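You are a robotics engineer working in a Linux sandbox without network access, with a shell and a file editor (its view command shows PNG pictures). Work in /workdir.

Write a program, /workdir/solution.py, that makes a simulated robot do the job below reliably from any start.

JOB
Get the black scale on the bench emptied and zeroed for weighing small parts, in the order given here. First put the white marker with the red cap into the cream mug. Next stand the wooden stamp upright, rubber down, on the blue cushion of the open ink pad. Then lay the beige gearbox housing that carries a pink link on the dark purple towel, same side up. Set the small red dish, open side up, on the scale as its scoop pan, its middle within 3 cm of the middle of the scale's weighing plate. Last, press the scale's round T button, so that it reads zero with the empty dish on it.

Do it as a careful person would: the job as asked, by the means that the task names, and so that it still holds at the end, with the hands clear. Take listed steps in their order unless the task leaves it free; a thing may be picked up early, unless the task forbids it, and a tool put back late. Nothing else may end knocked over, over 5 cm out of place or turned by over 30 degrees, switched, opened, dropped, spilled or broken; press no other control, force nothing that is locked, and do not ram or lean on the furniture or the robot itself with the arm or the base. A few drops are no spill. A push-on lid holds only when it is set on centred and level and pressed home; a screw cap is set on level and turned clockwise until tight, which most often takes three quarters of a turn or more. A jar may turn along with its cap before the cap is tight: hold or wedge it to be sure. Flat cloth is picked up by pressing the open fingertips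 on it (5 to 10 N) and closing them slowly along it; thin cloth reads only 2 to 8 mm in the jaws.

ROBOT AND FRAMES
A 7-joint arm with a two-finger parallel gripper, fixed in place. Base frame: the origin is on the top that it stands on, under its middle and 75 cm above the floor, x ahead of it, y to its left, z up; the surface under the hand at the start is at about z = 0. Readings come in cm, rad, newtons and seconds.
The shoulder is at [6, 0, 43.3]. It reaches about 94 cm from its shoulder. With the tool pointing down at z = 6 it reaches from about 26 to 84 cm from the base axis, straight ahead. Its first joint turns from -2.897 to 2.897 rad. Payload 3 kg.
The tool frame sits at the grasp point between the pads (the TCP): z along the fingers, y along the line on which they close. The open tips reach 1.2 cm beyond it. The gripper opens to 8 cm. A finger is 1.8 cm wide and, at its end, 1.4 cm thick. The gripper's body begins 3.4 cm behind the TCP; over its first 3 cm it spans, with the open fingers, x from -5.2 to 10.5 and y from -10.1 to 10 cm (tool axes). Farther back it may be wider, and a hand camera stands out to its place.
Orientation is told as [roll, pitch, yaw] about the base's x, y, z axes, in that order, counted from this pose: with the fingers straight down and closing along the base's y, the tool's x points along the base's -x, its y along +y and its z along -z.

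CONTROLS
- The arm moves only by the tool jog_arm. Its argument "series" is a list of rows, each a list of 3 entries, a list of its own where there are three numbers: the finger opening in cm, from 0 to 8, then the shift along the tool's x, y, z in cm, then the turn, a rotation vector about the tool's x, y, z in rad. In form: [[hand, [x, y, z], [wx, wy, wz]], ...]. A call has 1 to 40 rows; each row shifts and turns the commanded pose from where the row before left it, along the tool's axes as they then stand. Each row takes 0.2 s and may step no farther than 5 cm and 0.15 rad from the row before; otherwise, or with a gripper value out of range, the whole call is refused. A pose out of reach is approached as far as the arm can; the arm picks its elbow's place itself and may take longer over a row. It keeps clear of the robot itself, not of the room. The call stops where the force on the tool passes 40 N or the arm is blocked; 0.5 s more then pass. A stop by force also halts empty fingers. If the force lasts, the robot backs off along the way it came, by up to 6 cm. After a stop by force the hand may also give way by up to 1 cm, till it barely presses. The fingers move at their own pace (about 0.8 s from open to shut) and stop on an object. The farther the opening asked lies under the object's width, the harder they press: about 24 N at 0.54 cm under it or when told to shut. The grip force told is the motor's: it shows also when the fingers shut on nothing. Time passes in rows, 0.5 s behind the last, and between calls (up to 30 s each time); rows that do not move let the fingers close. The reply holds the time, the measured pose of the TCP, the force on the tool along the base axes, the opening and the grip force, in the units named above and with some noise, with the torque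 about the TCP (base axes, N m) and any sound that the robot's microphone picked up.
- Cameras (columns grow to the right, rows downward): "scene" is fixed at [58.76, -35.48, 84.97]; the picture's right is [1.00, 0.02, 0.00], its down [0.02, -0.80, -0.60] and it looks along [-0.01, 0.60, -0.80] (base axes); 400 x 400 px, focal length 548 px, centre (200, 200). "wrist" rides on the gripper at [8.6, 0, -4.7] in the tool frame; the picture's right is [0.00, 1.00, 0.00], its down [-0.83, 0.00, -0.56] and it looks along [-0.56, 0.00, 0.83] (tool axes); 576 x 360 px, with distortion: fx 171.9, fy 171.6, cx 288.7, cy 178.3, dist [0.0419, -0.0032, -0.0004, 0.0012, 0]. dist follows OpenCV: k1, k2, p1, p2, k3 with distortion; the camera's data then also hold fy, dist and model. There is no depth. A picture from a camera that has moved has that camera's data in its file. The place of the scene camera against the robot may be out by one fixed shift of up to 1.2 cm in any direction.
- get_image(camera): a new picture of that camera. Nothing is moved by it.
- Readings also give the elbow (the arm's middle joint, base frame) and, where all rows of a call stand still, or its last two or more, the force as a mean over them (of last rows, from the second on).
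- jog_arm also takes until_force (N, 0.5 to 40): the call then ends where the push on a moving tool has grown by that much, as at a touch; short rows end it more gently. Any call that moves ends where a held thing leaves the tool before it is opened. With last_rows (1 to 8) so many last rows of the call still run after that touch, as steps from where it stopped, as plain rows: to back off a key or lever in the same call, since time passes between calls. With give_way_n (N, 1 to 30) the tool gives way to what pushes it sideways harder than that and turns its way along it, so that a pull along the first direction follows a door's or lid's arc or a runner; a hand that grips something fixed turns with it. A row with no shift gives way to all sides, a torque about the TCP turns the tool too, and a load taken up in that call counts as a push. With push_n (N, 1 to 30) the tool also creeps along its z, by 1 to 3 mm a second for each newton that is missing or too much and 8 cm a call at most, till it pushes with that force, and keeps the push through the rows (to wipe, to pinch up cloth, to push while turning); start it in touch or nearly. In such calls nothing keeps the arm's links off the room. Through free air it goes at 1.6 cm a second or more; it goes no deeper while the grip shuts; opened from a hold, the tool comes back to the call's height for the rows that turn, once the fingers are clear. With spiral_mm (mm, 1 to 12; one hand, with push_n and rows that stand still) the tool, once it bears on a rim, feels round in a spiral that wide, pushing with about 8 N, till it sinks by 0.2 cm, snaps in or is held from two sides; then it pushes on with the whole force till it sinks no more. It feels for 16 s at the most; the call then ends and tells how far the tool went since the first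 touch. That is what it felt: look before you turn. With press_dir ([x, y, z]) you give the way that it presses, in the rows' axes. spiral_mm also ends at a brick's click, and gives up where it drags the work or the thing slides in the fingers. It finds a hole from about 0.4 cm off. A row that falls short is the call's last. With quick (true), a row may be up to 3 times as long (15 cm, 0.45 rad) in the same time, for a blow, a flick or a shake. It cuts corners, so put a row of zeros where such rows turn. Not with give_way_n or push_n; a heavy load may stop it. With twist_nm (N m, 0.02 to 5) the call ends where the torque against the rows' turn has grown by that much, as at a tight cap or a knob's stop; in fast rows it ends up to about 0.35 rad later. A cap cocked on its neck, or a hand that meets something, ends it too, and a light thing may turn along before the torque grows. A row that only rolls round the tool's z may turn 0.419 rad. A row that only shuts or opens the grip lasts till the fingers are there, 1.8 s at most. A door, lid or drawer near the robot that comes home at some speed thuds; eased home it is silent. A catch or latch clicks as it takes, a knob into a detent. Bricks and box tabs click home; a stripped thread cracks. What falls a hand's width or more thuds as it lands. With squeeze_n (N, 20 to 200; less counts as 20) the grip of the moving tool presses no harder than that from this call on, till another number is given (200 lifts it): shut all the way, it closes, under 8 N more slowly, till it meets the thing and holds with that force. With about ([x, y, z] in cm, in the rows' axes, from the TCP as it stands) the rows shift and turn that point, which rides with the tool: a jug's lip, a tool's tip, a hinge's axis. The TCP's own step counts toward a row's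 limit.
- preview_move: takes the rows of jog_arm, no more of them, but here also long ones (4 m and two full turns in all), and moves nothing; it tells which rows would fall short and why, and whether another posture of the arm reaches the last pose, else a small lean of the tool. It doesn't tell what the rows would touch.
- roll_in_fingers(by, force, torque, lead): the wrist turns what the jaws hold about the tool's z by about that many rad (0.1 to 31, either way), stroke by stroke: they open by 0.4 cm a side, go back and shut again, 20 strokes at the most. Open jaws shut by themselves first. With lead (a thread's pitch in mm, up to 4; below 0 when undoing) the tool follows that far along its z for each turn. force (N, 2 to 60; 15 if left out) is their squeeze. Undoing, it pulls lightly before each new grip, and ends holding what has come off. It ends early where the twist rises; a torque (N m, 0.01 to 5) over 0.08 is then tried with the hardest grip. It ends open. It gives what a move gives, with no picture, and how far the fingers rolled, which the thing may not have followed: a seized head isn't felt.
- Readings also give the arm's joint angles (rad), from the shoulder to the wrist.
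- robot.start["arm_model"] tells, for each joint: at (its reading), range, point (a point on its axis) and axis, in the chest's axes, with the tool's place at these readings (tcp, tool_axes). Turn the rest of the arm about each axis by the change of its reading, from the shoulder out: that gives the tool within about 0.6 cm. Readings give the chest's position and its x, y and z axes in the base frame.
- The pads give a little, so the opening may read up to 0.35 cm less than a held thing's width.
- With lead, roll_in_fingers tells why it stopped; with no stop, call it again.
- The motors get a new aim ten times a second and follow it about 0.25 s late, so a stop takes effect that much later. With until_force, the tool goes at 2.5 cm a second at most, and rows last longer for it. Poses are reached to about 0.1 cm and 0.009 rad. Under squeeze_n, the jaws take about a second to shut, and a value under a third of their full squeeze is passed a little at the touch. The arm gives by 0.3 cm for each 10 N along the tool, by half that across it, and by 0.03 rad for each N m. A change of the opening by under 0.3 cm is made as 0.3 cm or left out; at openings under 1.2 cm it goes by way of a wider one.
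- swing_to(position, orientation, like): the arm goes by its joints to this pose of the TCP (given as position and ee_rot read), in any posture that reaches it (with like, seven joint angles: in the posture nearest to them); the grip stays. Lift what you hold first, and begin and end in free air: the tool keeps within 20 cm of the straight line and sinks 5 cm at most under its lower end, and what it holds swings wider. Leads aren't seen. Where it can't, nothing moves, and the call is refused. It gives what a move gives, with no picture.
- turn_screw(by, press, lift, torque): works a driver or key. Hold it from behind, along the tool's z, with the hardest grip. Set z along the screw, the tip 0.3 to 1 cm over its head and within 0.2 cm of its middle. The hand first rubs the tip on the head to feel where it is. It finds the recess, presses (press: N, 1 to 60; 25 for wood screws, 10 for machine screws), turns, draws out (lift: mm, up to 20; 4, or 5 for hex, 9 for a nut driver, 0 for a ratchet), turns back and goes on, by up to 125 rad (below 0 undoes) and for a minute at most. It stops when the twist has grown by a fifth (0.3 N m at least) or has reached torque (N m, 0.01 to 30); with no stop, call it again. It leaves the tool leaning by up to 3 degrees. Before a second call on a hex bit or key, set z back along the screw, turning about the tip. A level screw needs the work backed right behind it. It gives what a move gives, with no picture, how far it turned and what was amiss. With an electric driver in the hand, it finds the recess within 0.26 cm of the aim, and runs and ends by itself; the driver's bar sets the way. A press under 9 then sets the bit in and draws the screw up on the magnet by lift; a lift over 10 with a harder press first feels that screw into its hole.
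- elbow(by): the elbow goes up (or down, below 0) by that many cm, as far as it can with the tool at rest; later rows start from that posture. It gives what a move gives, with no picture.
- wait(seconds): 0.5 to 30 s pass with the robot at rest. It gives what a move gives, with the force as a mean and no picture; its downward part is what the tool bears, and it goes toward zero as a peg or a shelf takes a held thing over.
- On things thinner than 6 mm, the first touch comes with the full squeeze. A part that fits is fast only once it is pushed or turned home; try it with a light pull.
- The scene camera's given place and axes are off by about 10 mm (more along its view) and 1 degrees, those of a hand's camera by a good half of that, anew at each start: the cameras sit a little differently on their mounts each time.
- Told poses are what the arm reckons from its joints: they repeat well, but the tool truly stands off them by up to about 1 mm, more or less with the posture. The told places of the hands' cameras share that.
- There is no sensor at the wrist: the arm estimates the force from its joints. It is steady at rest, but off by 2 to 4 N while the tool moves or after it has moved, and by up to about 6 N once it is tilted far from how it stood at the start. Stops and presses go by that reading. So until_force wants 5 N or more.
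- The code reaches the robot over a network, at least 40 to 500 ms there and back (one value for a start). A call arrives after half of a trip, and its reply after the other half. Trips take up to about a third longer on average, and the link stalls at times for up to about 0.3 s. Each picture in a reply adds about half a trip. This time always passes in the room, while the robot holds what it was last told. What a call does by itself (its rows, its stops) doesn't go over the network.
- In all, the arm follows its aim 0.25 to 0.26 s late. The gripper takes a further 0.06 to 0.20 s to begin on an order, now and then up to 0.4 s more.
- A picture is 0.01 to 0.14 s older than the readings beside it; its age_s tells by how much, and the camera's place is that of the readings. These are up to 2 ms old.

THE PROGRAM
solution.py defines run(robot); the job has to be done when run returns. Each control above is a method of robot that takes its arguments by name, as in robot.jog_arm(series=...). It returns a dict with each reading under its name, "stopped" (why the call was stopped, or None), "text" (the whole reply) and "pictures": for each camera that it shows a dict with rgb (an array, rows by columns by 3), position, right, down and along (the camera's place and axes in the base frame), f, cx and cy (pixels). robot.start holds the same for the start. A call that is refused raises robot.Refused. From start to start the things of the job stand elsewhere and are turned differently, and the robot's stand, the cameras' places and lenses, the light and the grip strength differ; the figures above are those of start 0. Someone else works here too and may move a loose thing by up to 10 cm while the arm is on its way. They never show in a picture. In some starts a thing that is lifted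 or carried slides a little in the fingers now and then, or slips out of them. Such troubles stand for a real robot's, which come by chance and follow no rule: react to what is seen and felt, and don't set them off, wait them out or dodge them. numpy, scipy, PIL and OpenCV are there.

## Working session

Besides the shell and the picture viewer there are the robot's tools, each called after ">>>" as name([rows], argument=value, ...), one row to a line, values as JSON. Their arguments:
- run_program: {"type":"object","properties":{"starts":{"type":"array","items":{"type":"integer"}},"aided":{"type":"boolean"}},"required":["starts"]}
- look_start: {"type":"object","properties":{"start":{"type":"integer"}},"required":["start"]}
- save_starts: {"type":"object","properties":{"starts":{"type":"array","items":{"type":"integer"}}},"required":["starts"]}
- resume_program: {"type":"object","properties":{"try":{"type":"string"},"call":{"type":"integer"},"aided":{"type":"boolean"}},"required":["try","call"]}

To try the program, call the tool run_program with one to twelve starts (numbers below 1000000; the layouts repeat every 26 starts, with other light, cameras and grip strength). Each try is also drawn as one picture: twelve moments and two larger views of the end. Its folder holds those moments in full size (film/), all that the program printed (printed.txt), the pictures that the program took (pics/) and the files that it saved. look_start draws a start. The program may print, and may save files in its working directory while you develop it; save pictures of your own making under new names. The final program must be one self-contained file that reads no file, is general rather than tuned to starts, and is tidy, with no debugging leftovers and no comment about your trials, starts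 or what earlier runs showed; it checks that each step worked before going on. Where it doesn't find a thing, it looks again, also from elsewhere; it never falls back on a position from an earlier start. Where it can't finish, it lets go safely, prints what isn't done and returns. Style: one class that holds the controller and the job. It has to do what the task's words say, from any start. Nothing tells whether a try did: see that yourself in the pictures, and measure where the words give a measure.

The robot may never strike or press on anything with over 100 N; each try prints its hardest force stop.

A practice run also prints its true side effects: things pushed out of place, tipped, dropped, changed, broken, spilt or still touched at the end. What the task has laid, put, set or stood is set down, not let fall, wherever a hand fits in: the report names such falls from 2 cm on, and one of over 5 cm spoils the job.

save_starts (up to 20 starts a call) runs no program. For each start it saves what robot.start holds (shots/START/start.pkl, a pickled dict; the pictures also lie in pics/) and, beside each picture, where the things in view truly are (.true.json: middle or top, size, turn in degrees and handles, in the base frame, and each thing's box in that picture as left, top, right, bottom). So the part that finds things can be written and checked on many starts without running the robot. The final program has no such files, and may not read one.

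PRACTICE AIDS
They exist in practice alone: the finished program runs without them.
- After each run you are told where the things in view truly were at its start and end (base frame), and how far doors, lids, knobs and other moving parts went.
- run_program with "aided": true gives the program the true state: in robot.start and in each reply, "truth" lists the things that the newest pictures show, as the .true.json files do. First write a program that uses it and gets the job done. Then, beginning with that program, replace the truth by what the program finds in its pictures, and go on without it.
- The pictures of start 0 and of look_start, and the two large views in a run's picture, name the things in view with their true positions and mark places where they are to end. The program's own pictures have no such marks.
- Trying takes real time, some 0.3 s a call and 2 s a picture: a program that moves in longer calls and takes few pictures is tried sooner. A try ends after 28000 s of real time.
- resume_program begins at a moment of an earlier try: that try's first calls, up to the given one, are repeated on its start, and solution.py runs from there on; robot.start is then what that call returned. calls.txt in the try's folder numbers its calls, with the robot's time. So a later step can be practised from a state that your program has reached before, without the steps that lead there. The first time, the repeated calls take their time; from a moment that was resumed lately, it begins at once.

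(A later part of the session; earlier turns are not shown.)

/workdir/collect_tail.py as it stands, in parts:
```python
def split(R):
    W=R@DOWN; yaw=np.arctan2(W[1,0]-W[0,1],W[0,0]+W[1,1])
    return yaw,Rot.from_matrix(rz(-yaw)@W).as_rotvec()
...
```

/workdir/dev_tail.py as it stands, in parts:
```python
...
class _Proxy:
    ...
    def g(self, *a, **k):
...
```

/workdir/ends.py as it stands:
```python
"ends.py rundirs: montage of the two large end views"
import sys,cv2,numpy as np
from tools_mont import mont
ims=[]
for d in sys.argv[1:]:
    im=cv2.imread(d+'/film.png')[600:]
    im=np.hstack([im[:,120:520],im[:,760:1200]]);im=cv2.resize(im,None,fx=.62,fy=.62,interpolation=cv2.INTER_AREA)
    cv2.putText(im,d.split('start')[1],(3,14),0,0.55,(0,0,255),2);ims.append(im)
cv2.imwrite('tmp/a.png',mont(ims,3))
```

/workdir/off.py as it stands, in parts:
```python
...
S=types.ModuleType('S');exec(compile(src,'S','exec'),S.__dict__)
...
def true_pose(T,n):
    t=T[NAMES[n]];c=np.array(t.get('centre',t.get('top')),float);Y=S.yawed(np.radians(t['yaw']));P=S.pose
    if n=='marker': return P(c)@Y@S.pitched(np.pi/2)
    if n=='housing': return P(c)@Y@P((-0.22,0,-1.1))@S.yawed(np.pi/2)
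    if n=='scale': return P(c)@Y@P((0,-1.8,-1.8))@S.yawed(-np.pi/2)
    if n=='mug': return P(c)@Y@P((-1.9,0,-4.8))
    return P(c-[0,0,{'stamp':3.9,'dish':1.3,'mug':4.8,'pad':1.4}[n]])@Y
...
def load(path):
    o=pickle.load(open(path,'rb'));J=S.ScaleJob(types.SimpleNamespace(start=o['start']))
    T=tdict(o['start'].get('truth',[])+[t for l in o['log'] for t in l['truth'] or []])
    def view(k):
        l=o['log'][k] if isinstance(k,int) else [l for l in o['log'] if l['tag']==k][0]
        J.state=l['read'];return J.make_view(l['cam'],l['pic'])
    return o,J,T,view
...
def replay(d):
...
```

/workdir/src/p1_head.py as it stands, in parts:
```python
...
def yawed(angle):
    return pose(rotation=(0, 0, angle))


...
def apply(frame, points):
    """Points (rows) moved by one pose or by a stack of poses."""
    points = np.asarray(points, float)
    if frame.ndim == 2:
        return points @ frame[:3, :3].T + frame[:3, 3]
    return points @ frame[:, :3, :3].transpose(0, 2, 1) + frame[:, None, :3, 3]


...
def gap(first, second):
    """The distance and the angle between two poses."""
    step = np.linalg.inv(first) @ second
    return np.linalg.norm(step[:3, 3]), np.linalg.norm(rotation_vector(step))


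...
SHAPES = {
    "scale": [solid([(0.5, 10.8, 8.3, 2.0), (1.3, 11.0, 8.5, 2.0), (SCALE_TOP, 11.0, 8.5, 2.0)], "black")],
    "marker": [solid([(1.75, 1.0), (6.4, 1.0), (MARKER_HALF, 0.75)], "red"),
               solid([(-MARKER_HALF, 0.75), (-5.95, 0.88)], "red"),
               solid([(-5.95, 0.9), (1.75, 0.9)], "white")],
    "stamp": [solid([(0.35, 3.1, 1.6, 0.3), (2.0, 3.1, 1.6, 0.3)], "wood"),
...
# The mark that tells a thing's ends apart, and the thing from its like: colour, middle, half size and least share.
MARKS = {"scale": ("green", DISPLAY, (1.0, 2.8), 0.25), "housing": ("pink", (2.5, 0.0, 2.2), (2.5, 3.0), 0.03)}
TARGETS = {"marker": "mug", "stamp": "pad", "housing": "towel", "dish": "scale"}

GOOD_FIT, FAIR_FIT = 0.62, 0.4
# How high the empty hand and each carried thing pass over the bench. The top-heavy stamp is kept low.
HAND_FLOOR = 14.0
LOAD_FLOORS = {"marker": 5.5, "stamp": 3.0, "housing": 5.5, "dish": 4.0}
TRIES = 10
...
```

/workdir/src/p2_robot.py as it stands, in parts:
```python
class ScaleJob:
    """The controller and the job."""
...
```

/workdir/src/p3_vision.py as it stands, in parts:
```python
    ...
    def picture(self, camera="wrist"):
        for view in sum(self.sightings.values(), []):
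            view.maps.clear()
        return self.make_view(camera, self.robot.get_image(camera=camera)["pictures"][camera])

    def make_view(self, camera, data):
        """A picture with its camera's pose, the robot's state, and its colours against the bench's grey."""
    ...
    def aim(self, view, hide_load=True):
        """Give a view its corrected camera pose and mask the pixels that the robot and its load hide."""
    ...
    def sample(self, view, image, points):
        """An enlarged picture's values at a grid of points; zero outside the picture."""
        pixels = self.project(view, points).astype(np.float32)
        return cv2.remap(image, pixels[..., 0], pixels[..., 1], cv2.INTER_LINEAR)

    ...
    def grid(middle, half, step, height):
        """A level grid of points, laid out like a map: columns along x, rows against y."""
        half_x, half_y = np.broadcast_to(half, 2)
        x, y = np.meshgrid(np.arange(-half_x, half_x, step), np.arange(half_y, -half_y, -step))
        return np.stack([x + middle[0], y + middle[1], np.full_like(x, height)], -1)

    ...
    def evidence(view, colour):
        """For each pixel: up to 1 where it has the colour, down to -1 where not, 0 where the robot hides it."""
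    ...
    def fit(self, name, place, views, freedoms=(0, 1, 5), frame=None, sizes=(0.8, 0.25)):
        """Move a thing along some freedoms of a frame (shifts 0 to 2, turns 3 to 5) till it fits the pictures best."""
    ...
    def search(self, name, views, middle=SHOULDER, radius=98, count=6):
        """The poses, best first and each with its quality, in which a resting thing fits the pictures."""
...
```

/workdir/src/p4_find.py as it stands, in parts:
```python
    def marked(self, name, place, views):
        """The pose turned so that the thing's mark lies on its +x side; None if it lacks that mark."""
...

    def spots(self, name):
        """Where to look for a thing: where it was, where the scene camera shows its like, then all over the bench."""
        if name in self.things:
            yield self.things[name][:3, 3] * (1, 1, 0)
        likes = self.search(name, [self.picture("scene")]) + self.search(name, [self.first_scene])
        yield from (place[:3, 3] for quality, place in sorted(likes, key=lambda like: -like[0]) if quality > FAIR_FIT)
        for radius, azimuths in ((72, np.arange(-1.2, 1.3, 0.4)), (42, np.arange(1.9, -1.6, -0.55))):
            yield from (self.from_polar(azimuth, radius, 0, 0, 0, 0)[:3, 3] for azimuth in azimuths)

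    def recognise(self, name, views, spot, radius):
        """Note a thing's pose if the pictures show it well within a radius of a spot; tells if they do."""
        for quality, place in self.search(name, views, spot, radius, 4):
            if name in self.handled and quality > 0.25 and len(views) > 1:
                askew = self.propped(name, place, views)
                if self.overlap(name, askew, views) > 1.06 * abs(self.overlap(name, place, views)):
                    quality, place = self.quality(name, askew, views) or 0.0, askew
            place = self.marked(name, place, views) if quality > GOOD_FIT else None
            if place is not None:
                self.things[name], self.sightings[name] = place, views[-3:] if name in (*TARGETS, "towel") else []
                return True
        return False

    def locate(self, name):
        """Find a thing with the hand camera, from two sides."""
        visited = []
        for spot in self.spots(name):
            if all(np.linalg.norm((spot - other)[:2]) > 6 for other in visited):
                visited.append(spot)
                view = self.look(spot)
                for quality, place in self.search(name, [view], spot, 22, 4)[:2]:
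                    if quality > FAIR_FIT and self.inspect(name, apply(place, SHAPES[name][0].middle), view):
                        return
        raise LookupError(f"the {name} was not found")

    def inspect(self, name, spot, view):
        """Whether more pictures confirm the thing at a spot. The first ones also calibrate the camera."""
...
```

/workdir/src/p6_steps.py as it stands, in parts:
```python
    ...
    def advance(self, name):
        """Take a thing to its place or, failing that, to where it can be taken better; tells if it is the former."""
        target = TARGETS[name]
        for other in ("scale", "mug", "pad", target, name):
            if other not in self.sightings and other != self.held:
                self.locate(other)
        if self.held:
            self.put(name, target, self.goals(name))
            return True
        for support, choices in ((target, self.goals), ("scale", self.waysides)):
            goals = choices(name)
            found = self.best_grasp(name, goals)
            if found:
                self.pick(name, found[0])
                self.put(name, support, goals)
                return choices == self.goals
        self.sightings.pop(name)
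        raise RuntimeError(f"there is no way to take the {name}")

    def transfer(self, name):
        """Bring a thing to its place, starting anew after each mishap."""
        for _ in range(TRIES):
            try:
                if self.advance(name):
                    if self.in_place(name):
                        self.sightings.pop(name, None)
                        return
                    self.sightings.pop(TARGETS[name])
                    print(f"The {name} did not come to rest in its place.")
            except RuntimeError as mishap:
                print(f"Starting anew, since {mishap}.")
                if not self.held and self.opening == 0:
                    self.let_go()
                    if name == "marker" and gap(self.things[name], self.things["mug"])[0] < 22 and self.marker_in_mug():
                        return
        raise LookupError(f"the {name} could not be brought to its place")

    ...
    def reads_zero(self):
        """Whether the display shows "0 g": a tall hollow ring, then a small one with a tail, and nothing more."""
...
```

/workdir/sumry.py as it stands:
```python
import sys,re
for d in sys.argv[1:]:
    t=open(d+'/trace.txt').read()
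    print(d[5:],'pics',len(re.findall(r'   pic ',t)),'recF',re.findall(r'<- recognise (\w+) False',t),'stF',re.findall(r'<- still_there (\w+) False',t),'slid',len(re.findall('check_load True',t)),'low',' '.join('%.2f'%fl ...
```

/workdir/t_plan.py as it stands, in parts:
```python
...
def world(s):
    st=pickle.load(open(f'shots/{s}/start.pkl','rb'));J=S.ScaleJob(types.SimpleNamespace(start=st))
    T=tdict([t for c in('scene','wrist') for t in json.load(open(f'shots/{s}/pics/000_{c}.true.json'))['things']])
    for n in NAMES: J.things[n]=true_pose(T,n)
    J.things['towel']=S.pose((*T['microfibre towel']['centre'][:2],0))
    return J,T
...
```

View /workdir/tmp/a.png

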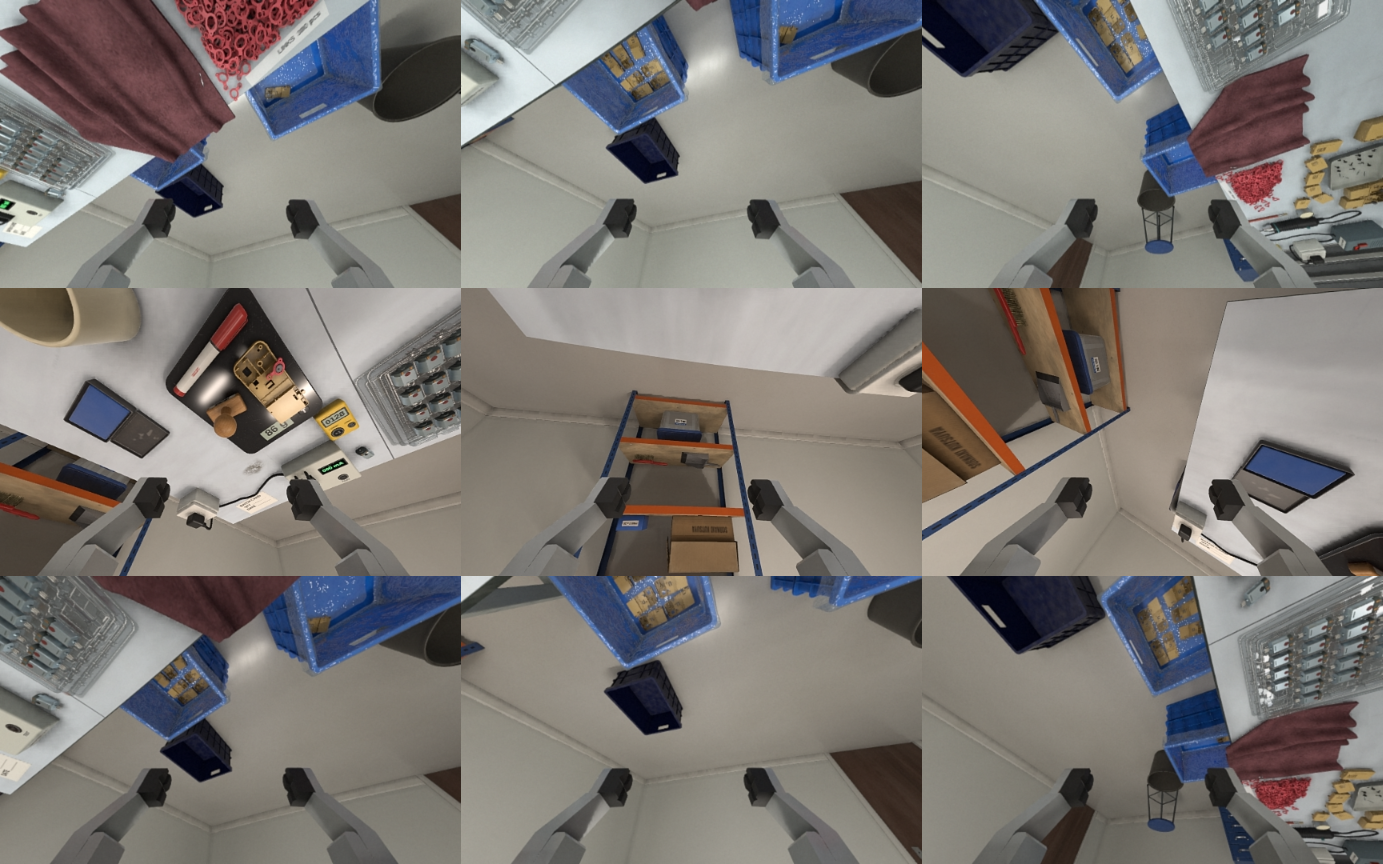

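```bash
cd /workdir && python3 - <<'E'
def sub(p,old,new,n=1):
    s=open(p).read();assert s.count(old)==n,(p,old,s.count(old));open(p,'w').write(s.replace(old,new))
sub('src/p4_find.py','''    def spots(self, name):''','''    def likes(self, name, views, *where):
        """Spots where single pictures show something like a thing: the best fits, and those with its mark, first."""
        found = [(quality + (self.marked(name, place, [view]) is not None), apply(place, SHAPES[name][0].middle))
                 for view in views for quality, place in self.search(name, [view], *where) if quality > FAIR_FIT]
        return [spot for _, spot in sorted(found, key=lambda like: -like[0])]

    def spots(self, name):''')
sub('src/p4_find.py','''        likes = self.search(name, [self.picture("scene")]) + self.search(name, [self.first_scene])
        yield from (place[:3, 3] for quality, place in sorted(likes, key=lambda like: -like[0]) if quality > FAIR_FIT)
''','''        yield from self.likes(name, [self.picture("scene"), self.first_scene])
''')
sub('src/p4_find.py','''                for quality, place in self.search(name, [view], spot, 22, 4)[:2]:
                    if quality > FAIR_FIT and self.inspect(name, apply(place, SHAPES[name][0].middle), view):
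                        return
''','''                if any(self.inspect(name, like, view) for like in self.likes(name, [view], spot, 22, 4)[:2]):
                    return
''')
E
cat > t_scene2.py <<'E'
from t_plan import *
def one(tag,st,T):
    J=S.ScaleJob(types.SimpleNamespace(start=st));v=J.make_view('scene',st['pictures']['scene']);out=[]
    for n in('scale','mug','pad','dish'):
        t=true_pose(T,n)[:2,3];L=J.likes(n,[v]);d=[np.linalg.norm(p[:2]-t) for p in L]
        r=next((i for i,x in enumerate(d) if x<15),'none/%d'%len(L))
        if r!=0: out.append('%s:%s'%(n,r))
    if out: print(tag,*out,end=' | ',flush=True)
if sys.argv[1]=='shots':
    for s in range(40): one(s,pickle.load(open(f'shots/{s}/start.pkl','rb')),world(s)[1])
else:
    for d in sys.argv[1:]:
        s=int(d.split('start')[1]);o,J,view,truth=replay(d);T=world(s%26)[1];one(s,o['start'],T)
        ks=[k for k,l in enumerate(o['log']) if l['cam']=='wrist' and l['tag']=='locate:scale']
        if s==105: v=view(ks[0]);print('105 first wrist',J.likes('scale',[v],np.array([57,24,0]),50,4))
E
(python3 t_scene2.py shots > /tmp/f1.txt 2>&1 & python3 t_scene2.py runs/013_start* > /tmp/f2.txt 2>&1; wait); cat /tmp/f1.txt; echo; cat /tmp/f2.txt
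```

```text
1 dish:1 | 2 scale:3 | 8 scale:none/2 | 10 dish:none/0 | 17 scale:1 | 19 scale:1 | 21 scale:1 | 24 dish:1 | 28 dish:1 | 30 dish:1 | 
105 first wrist [array([56.9 , 23.7 ,  1.15]), array([102.3 ,   6.78,   1.15]), array([102.27,   5.83,   1.15])]
107 scale:none/2 | 108 dish:1 | 113 dish:1 | 114 dish:1 | 
```

```bash
cd /workdir && cat > /tmp/t18.py <<'E'
import sys; sys.path.insert(0,'/workdir')
from t_plan import *
for d in sys.argv[1:]:
    s=int(d.split('start')[1]);o,J,view,truth=replay(d);W,T=world(s%26)
    L=o['log'];pairs=[(k,k+1) for k in range(len(L)-1) if L[k]['cam']==L[k+1]['cam']=='wrist' and L[k]['tag']==L[k+1]['tag'] and L[k]['tag'].split('/')[-1] in('locate:dish','locate:towel','locate:scale','locate:pad')]
    best={}
    for a,b in pairs:
        V=[view(a),view(b)];c=V[0].pose;spot=c[:3,3]-c[:3,2]*c[2,3]/min(c[2,2],-.5)
        for n in('pad','dish','mug','marker','housing','scale'):
            for q,p in J.search(n,V,spot,25,3):
                if np.linalg.norm((p-W.things[n])[:2,3])>9 and np.linalg.norm((p-J.things.get(n,p*0))[:2,3])>9 and q>best.get(n,(0.3,))[0]:
                    best[n]=(round(q,2),a,p[:2,3].round().tolist(),J.marked(n,p,V) is not None)
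    print(s,best,flush=True)
E
(python3 /tmp/t18.py runs/013_start{104,108,113} > /tmp/f1.txt 2>&1 & python3 /tmp/t18.py runs/013_start{109,114,105} > /tmp/f2.txt 2>&1; wait); cat /tmp/f1.txt /tmp/f2.txt
```

```text
104 {'pad': (0.74, 2, [57.0, 64.0], True), 'dish': (0.64, 1, [10.0, 53.0], True), 'marker': (0.44, 17, [57.0, 31.0], True), 'scale': (0.7, 4, [18.0, 78.0], False), 'mug': (0.4, 10, [73.0, 25.0], True), 'housing': (0.5, 32, [11.0, 34.0], False)}
108 {'mug': (0.43, 4, [64.0, 26.0], True), 'marker': (0.52, 35, [-3.0, 56.0], True), 'scale': (0.46, 38, [39.0, 50.0], False), 'pad': (0.49, 35, [-1.0, 62.0], True), 'housing': (0.51, 26, [1.0, 34.0], False), 'dish': (0.39, 37, [2.0, 50.0], True)}
113 {'marker': (0.59, 1, [53.0, 19.0], True), 'mug': (0.37, 4, [64.0, 25.0], True), 'scale': (0.51, 11, [87.0, -3.0], False), 'pad': (0.45, 27, [-0.0, 62.0], True), 'housing': (0.54, 27, [0.0, 34.0], False)}
109 {'pad': (0.68, 6, [49.0, 79.0], True), 'scale': (0.67, 1, [50.0, 84.0], False), 'mug': (0.36, 10, [53.0, 24.0], True), 'marker': (0.54, 9, [28.0, 29.0], True), 'dish': (0.32, 33, [-9.0, 50.0], True)}
114 {'mug': (0.35, 2, [53.0, 27.0], True), 'housing': (0.69, 39, [-9.0, 34.0], False), 'marker': (0.52, 37, [-13.0, 56.0], True), 'scale': (0.48, 11, [78.0, 1.0], False), 'pad': (0.51, 27, [-7.0, 62.0], True), 'dish': (0.46, 38, [-8.0, 49.0], True)}
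105 {'mug': (0.4, 1, [54.0, 24.0], True), 'marker': (0.46, 47, [60.0, 28.0], True), 'scale': (0.96, 7, [103.0, 4.0], False), 'housing': (0.76, 9, [66.0, -5.0], False), 'pad': (0.44, 32, [-7.0, 62.0], True)}
```

```bash
cd /workdir && python3 - <<'E'
def sub(p,old,new,n=1):
    s=open(p).read();assert s.count(old)==n,(p,old,s.count(old));open(p,'w').write(s.replace(old,new))
sub('src/p1_head.py','''GOOD_FIT, FAIR_FIT = 0.62, 0.4
''','''GOOD_FIT, FAIR_FIT = 0.62, 0.4
# Plain patches of colour have look-alikes, so these things must fit better to be taken for found.
SURE_FITS = {"pad": 0.8, "dish": 0.7}
''')
sub('src/p4_find.py','''            place = self.marked(name, place, views) if quality > GOOD_FIT else None
''','''            expected = name in self.things and gap(self.things[name], place)[0] < 25
            least = GOOD_FIT if expected else SURE_FITS.get(name, GOOD_FIT)
            place = self.marked(name, place, views) if quality > least else None
''')
sub('src/p6_steps.py','''                    self.sightings.pop(TARGETS[name])
''','')
E
./build.sh dev; cat > /tmp/t19.py <<'E'
import sys; sys.path.insert(0,'/workdir')
from t_plan import *
# margins: fit qualities at each successful locate, and the display score
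R={}
for d in sys.argv[1:]:
    o,J,view,truth=replay(d);L=o['log']
    for k in range(1,len(L)-1):
        t=L[k]['tag'].split('/')[-1]
        if t.startswith('locate:') and L[k+1]['tag']!=L[k]['tag']:
            V=[view(k-1),view(k)];n=t[7:];P=L[k+1]['J']['things'].get(n)
            if P is not None: J.calibrated=True;R.setdefault(L[k]['tag'][:3]+n,[]).append(round(J.quality(n,P,V) or 0,2))
    v=view(len(L)-1);orig=cv2.matchTemplate
    def mt(*a):
        r=orig(*a);R.setdefault('zero',[]).append(round(float(r.max()),2));return r
    cv2.matchTemplate=mt;J.look=lambda *a,**k:v;J.reads_zero();cv2.matchTemplate=orig
for n,r in R.items(): print(n,sorted(r))
E
python3 /tmp/t19.py runs/013_start*
```

```text
1228 solution.py
locscale [0.58, 0.61, 0.65, 0.66, 0.66, 0.72, 0.75, 0.77, 0.79, 0.79, 0.79, 0.81]
locmug [0.86, 0.87, 0.87, 0.87, 0.88, 0.88, 0.89, 0.9, 0.91, 0.91, 0.91, 0.92]
locpad [1.0, 1.0, 1.0, 1.0, 1.0, 1.0, 1.0, 1.0, 1.0, 1.0, 1.0, 1.0]
in_stamp [0.82, 0.83, 0.84, 0.84, 0.84, 0.84, 0.85, 0.85, 0.86, 0.86, 0.86, 0.86]
loctowel [0.98, 0.98, 0.98, 0.98, 0.98, 0.99, 0.99, 0.99, 0.99, 0.99, 0.99, 1.0]
in_housing [0.77, 0.78, 0.79, 0.79, 0.79, 0.8, 0.8, 0.81, 0.81, 0.81, 0.81, 0.84]
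locdish [0.9, 0.91, 0.92, 0.92, 0.93, 0.94, 0.94, 0.94, 0.95, 0.96, 0.97]
in_dish [0.97, 0.97, 0.97, 0.98, 0.98, 0.98, 0.98, 0.98, 0.99, 0.99, 0.99, 0.99]
zero [0.94, 0.94, 0.95, 0.95, 0.95, 0.95, 0.95, 0.95, 0.96, 0.96, 0.96, 0.96]
```

```bash
cd /workdir && cat > /tmp/t20.py <<'E'
import sys; sys.path.insert(0,'/workdir')
from t_plan import *
R={}
for d in sys.argv[1:]:
    o,J,view,truth=replay(d);L=o['log']
    k=max(k for k,l in enumerate(L) if l['tag']=='locate:scale')
    V=[view(i) for i in range(k-4,k+1)];view(k+1)
    for v in V: J.aim(v)
    th=dict(J.things)
    for n in('scale','marker','stamp','housing'):
        R.setdefault(n,[]).append(round(J.quality(n,th[n],V),2))
    for n in S.MARKS:
        colour,middle,half,least=S.MARKS[n];patch=J.grid(middle,half,.2,middle[2])
        for tag,P in(('mark',th[n]),('flip',th[n]@S.yawed(np.pi))):
            R.setdefault(n+tag,[]).append(round(float(max((J.sample(v,J.evidence(v,colour),S.apply(P,patch))>.2).mean() for v in V)),2))
    for k,l in enumerate(L):
        if l['tag'].startswith('pick:') and not l['J']['held']:
            v=view(k);n=l['tag'][5:];P=J.things[n];new=J.fit(n,P,[v]);q=J.quality(n,new,[v]) or 0;g=S.gap(P,new)
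            R.setdefault('pick q '+n,[]).append(round(q,2));R.setdefault('pick gap '+n,[]).append(-round(g[0],2));R.setdefault('pick ang '+n,[]).append(-round(g[1],2))
        if l['tag']=='in_place:marker' and L[k-1]['tag']==l['tag']:
            W=[view(k-1),view(k)];spot=S.apply(J.things['mug'],(0,0,8.));pts=np.vstack([J.grid(spot,5.5,.2,h) for h in np.arange(10.5,14.1,.3)])
            R.setdefault('inmug',[]).append(int((np.min([J.sample(v,J.evidence(v,'red'),pts) for v in W],0)>.5).sum()))
for n,r in R.items(): print(n,*sorted(r)[:12])
E
python3 /tmp/t20.py runs/013_start*
```

```text
scale 0.74 0.74 0.75 0.76 0.76 0.76 0.76 0.77 0.77 0.77 0.77 0.78
marker 0.76 0.81 0.81 0.81 0.82 0.82 0.82 0.83 0.83 0.83 0.83 0.83
stamp 0.89 0.89 0.9 0.9 0.91 0.91 0.91 0.91 0.91 0.91 0.92 0.92
housing 0.85 0.87 0.87 0.87 0.87 0.87 0.88 0.88 0.89 0.89 0.89 0.89
scalemark 0.82 0.83 0.85 0.88 0.88 0.89 0.93 0.93 0.93 0.95 0.96 1.0
scaleflip 0.0 0.0 0.0 0.0 0.0 0.0 0.0 0.0 0.0 0.0 0.0 0.0
housingmark 0.06 0.06 0.06 0.06 0.06 0.06 0.06 0.07 0.07 0.07 0.07 0.08
housingflip 0.0 0.0 0.0 0.0 0.0 0.0 0.0 0.0 0.0 0.0 0.0 0.0
pick q marker 0.79 0.8 0.81 0.81 0.82 0.83 0.83 0.83 0.84 0.84 0.84 0.85
pick gap marker -0.14 -0.13 -0.13 -0.1 -0.1 -0.09 -0.09 -0.08 -0.08 -0.08 -0.08 -0.08
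pick ang marker -0.01 -0.01 -0.01 -0.01 -0.01 -0.01 -0.01 -0.01 -0.01 -0.0 -0.0 -0.0
inmug 166 234 314 848 958 962 994 1060 1061 1082 1089 1216
pick q stamp 0.86 0.86 0.9 0.91 0.92 0.92 0.93 0.93 0.93 0.94 0.95 0.95
pick gap stamp -0.58 -0.51 -0.28 -0.25 -0.23 -0.23 -0.22 -0.22 -0.22 -0.21 -0.2 -0.2
pick ang stamp -0.07 -0.07 -0.07 -0.06 -0.06 -0.05 -0.05 -0.05 -0.04 -0.04 -0.03 -0.03
pick q housing 0.81 0.81 0.81 0.82 0.83 0.84 0.84 0.85 0.85 0.85 0.86 0.86
pick gap housing -0.21 -0.21 -0.19 -0.17 -0.16 -0.16 -0.16 -0.14 -0.14 -0.13 -0.12 -0.12
pick ang housing -0.04 -0.02 -0.01 -0.01 -0.01 -0.01 -0.01 -0.01 -0.01 -0.01 -0.01 -0.01
pick q dish 0.86 0.87 0.88 0.88 0.89 0.9 0.9 0.91 0.92 0.92 0.92 0.92
pick gap dish -6.9 -0.6 -0.42 -0.41 -0.36 -0.34 -0.3 -0.3 -0.3 -0.29 -0.27 -0.27
pick ang dish -0.03 -0.03 -0.01 -0.01 -0.01 -0.01 -0.01 -0.01 -0.01 -0.01 -0.01 -0.01
```

```bash
cd /workdir && python3 - <<'E'
def sub(p,old,new,n=1):
    s=open(p).read();assert s.count(old)==n,(p,old,s.count(old));open(p,'w').write(s.replace(old,new))
sub('src/p1_head.py','(2.5, 3.0), 0.03)','(2.5, 3.0), 0.02)')
sub('src/p6_steps.py','for other in ("scale", "mug", "pad", target, name):','for other in ("scale", "mug", "pad", "dish", target, name):')
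E
./build.sh dev
```

```text
1228 solution.py
```

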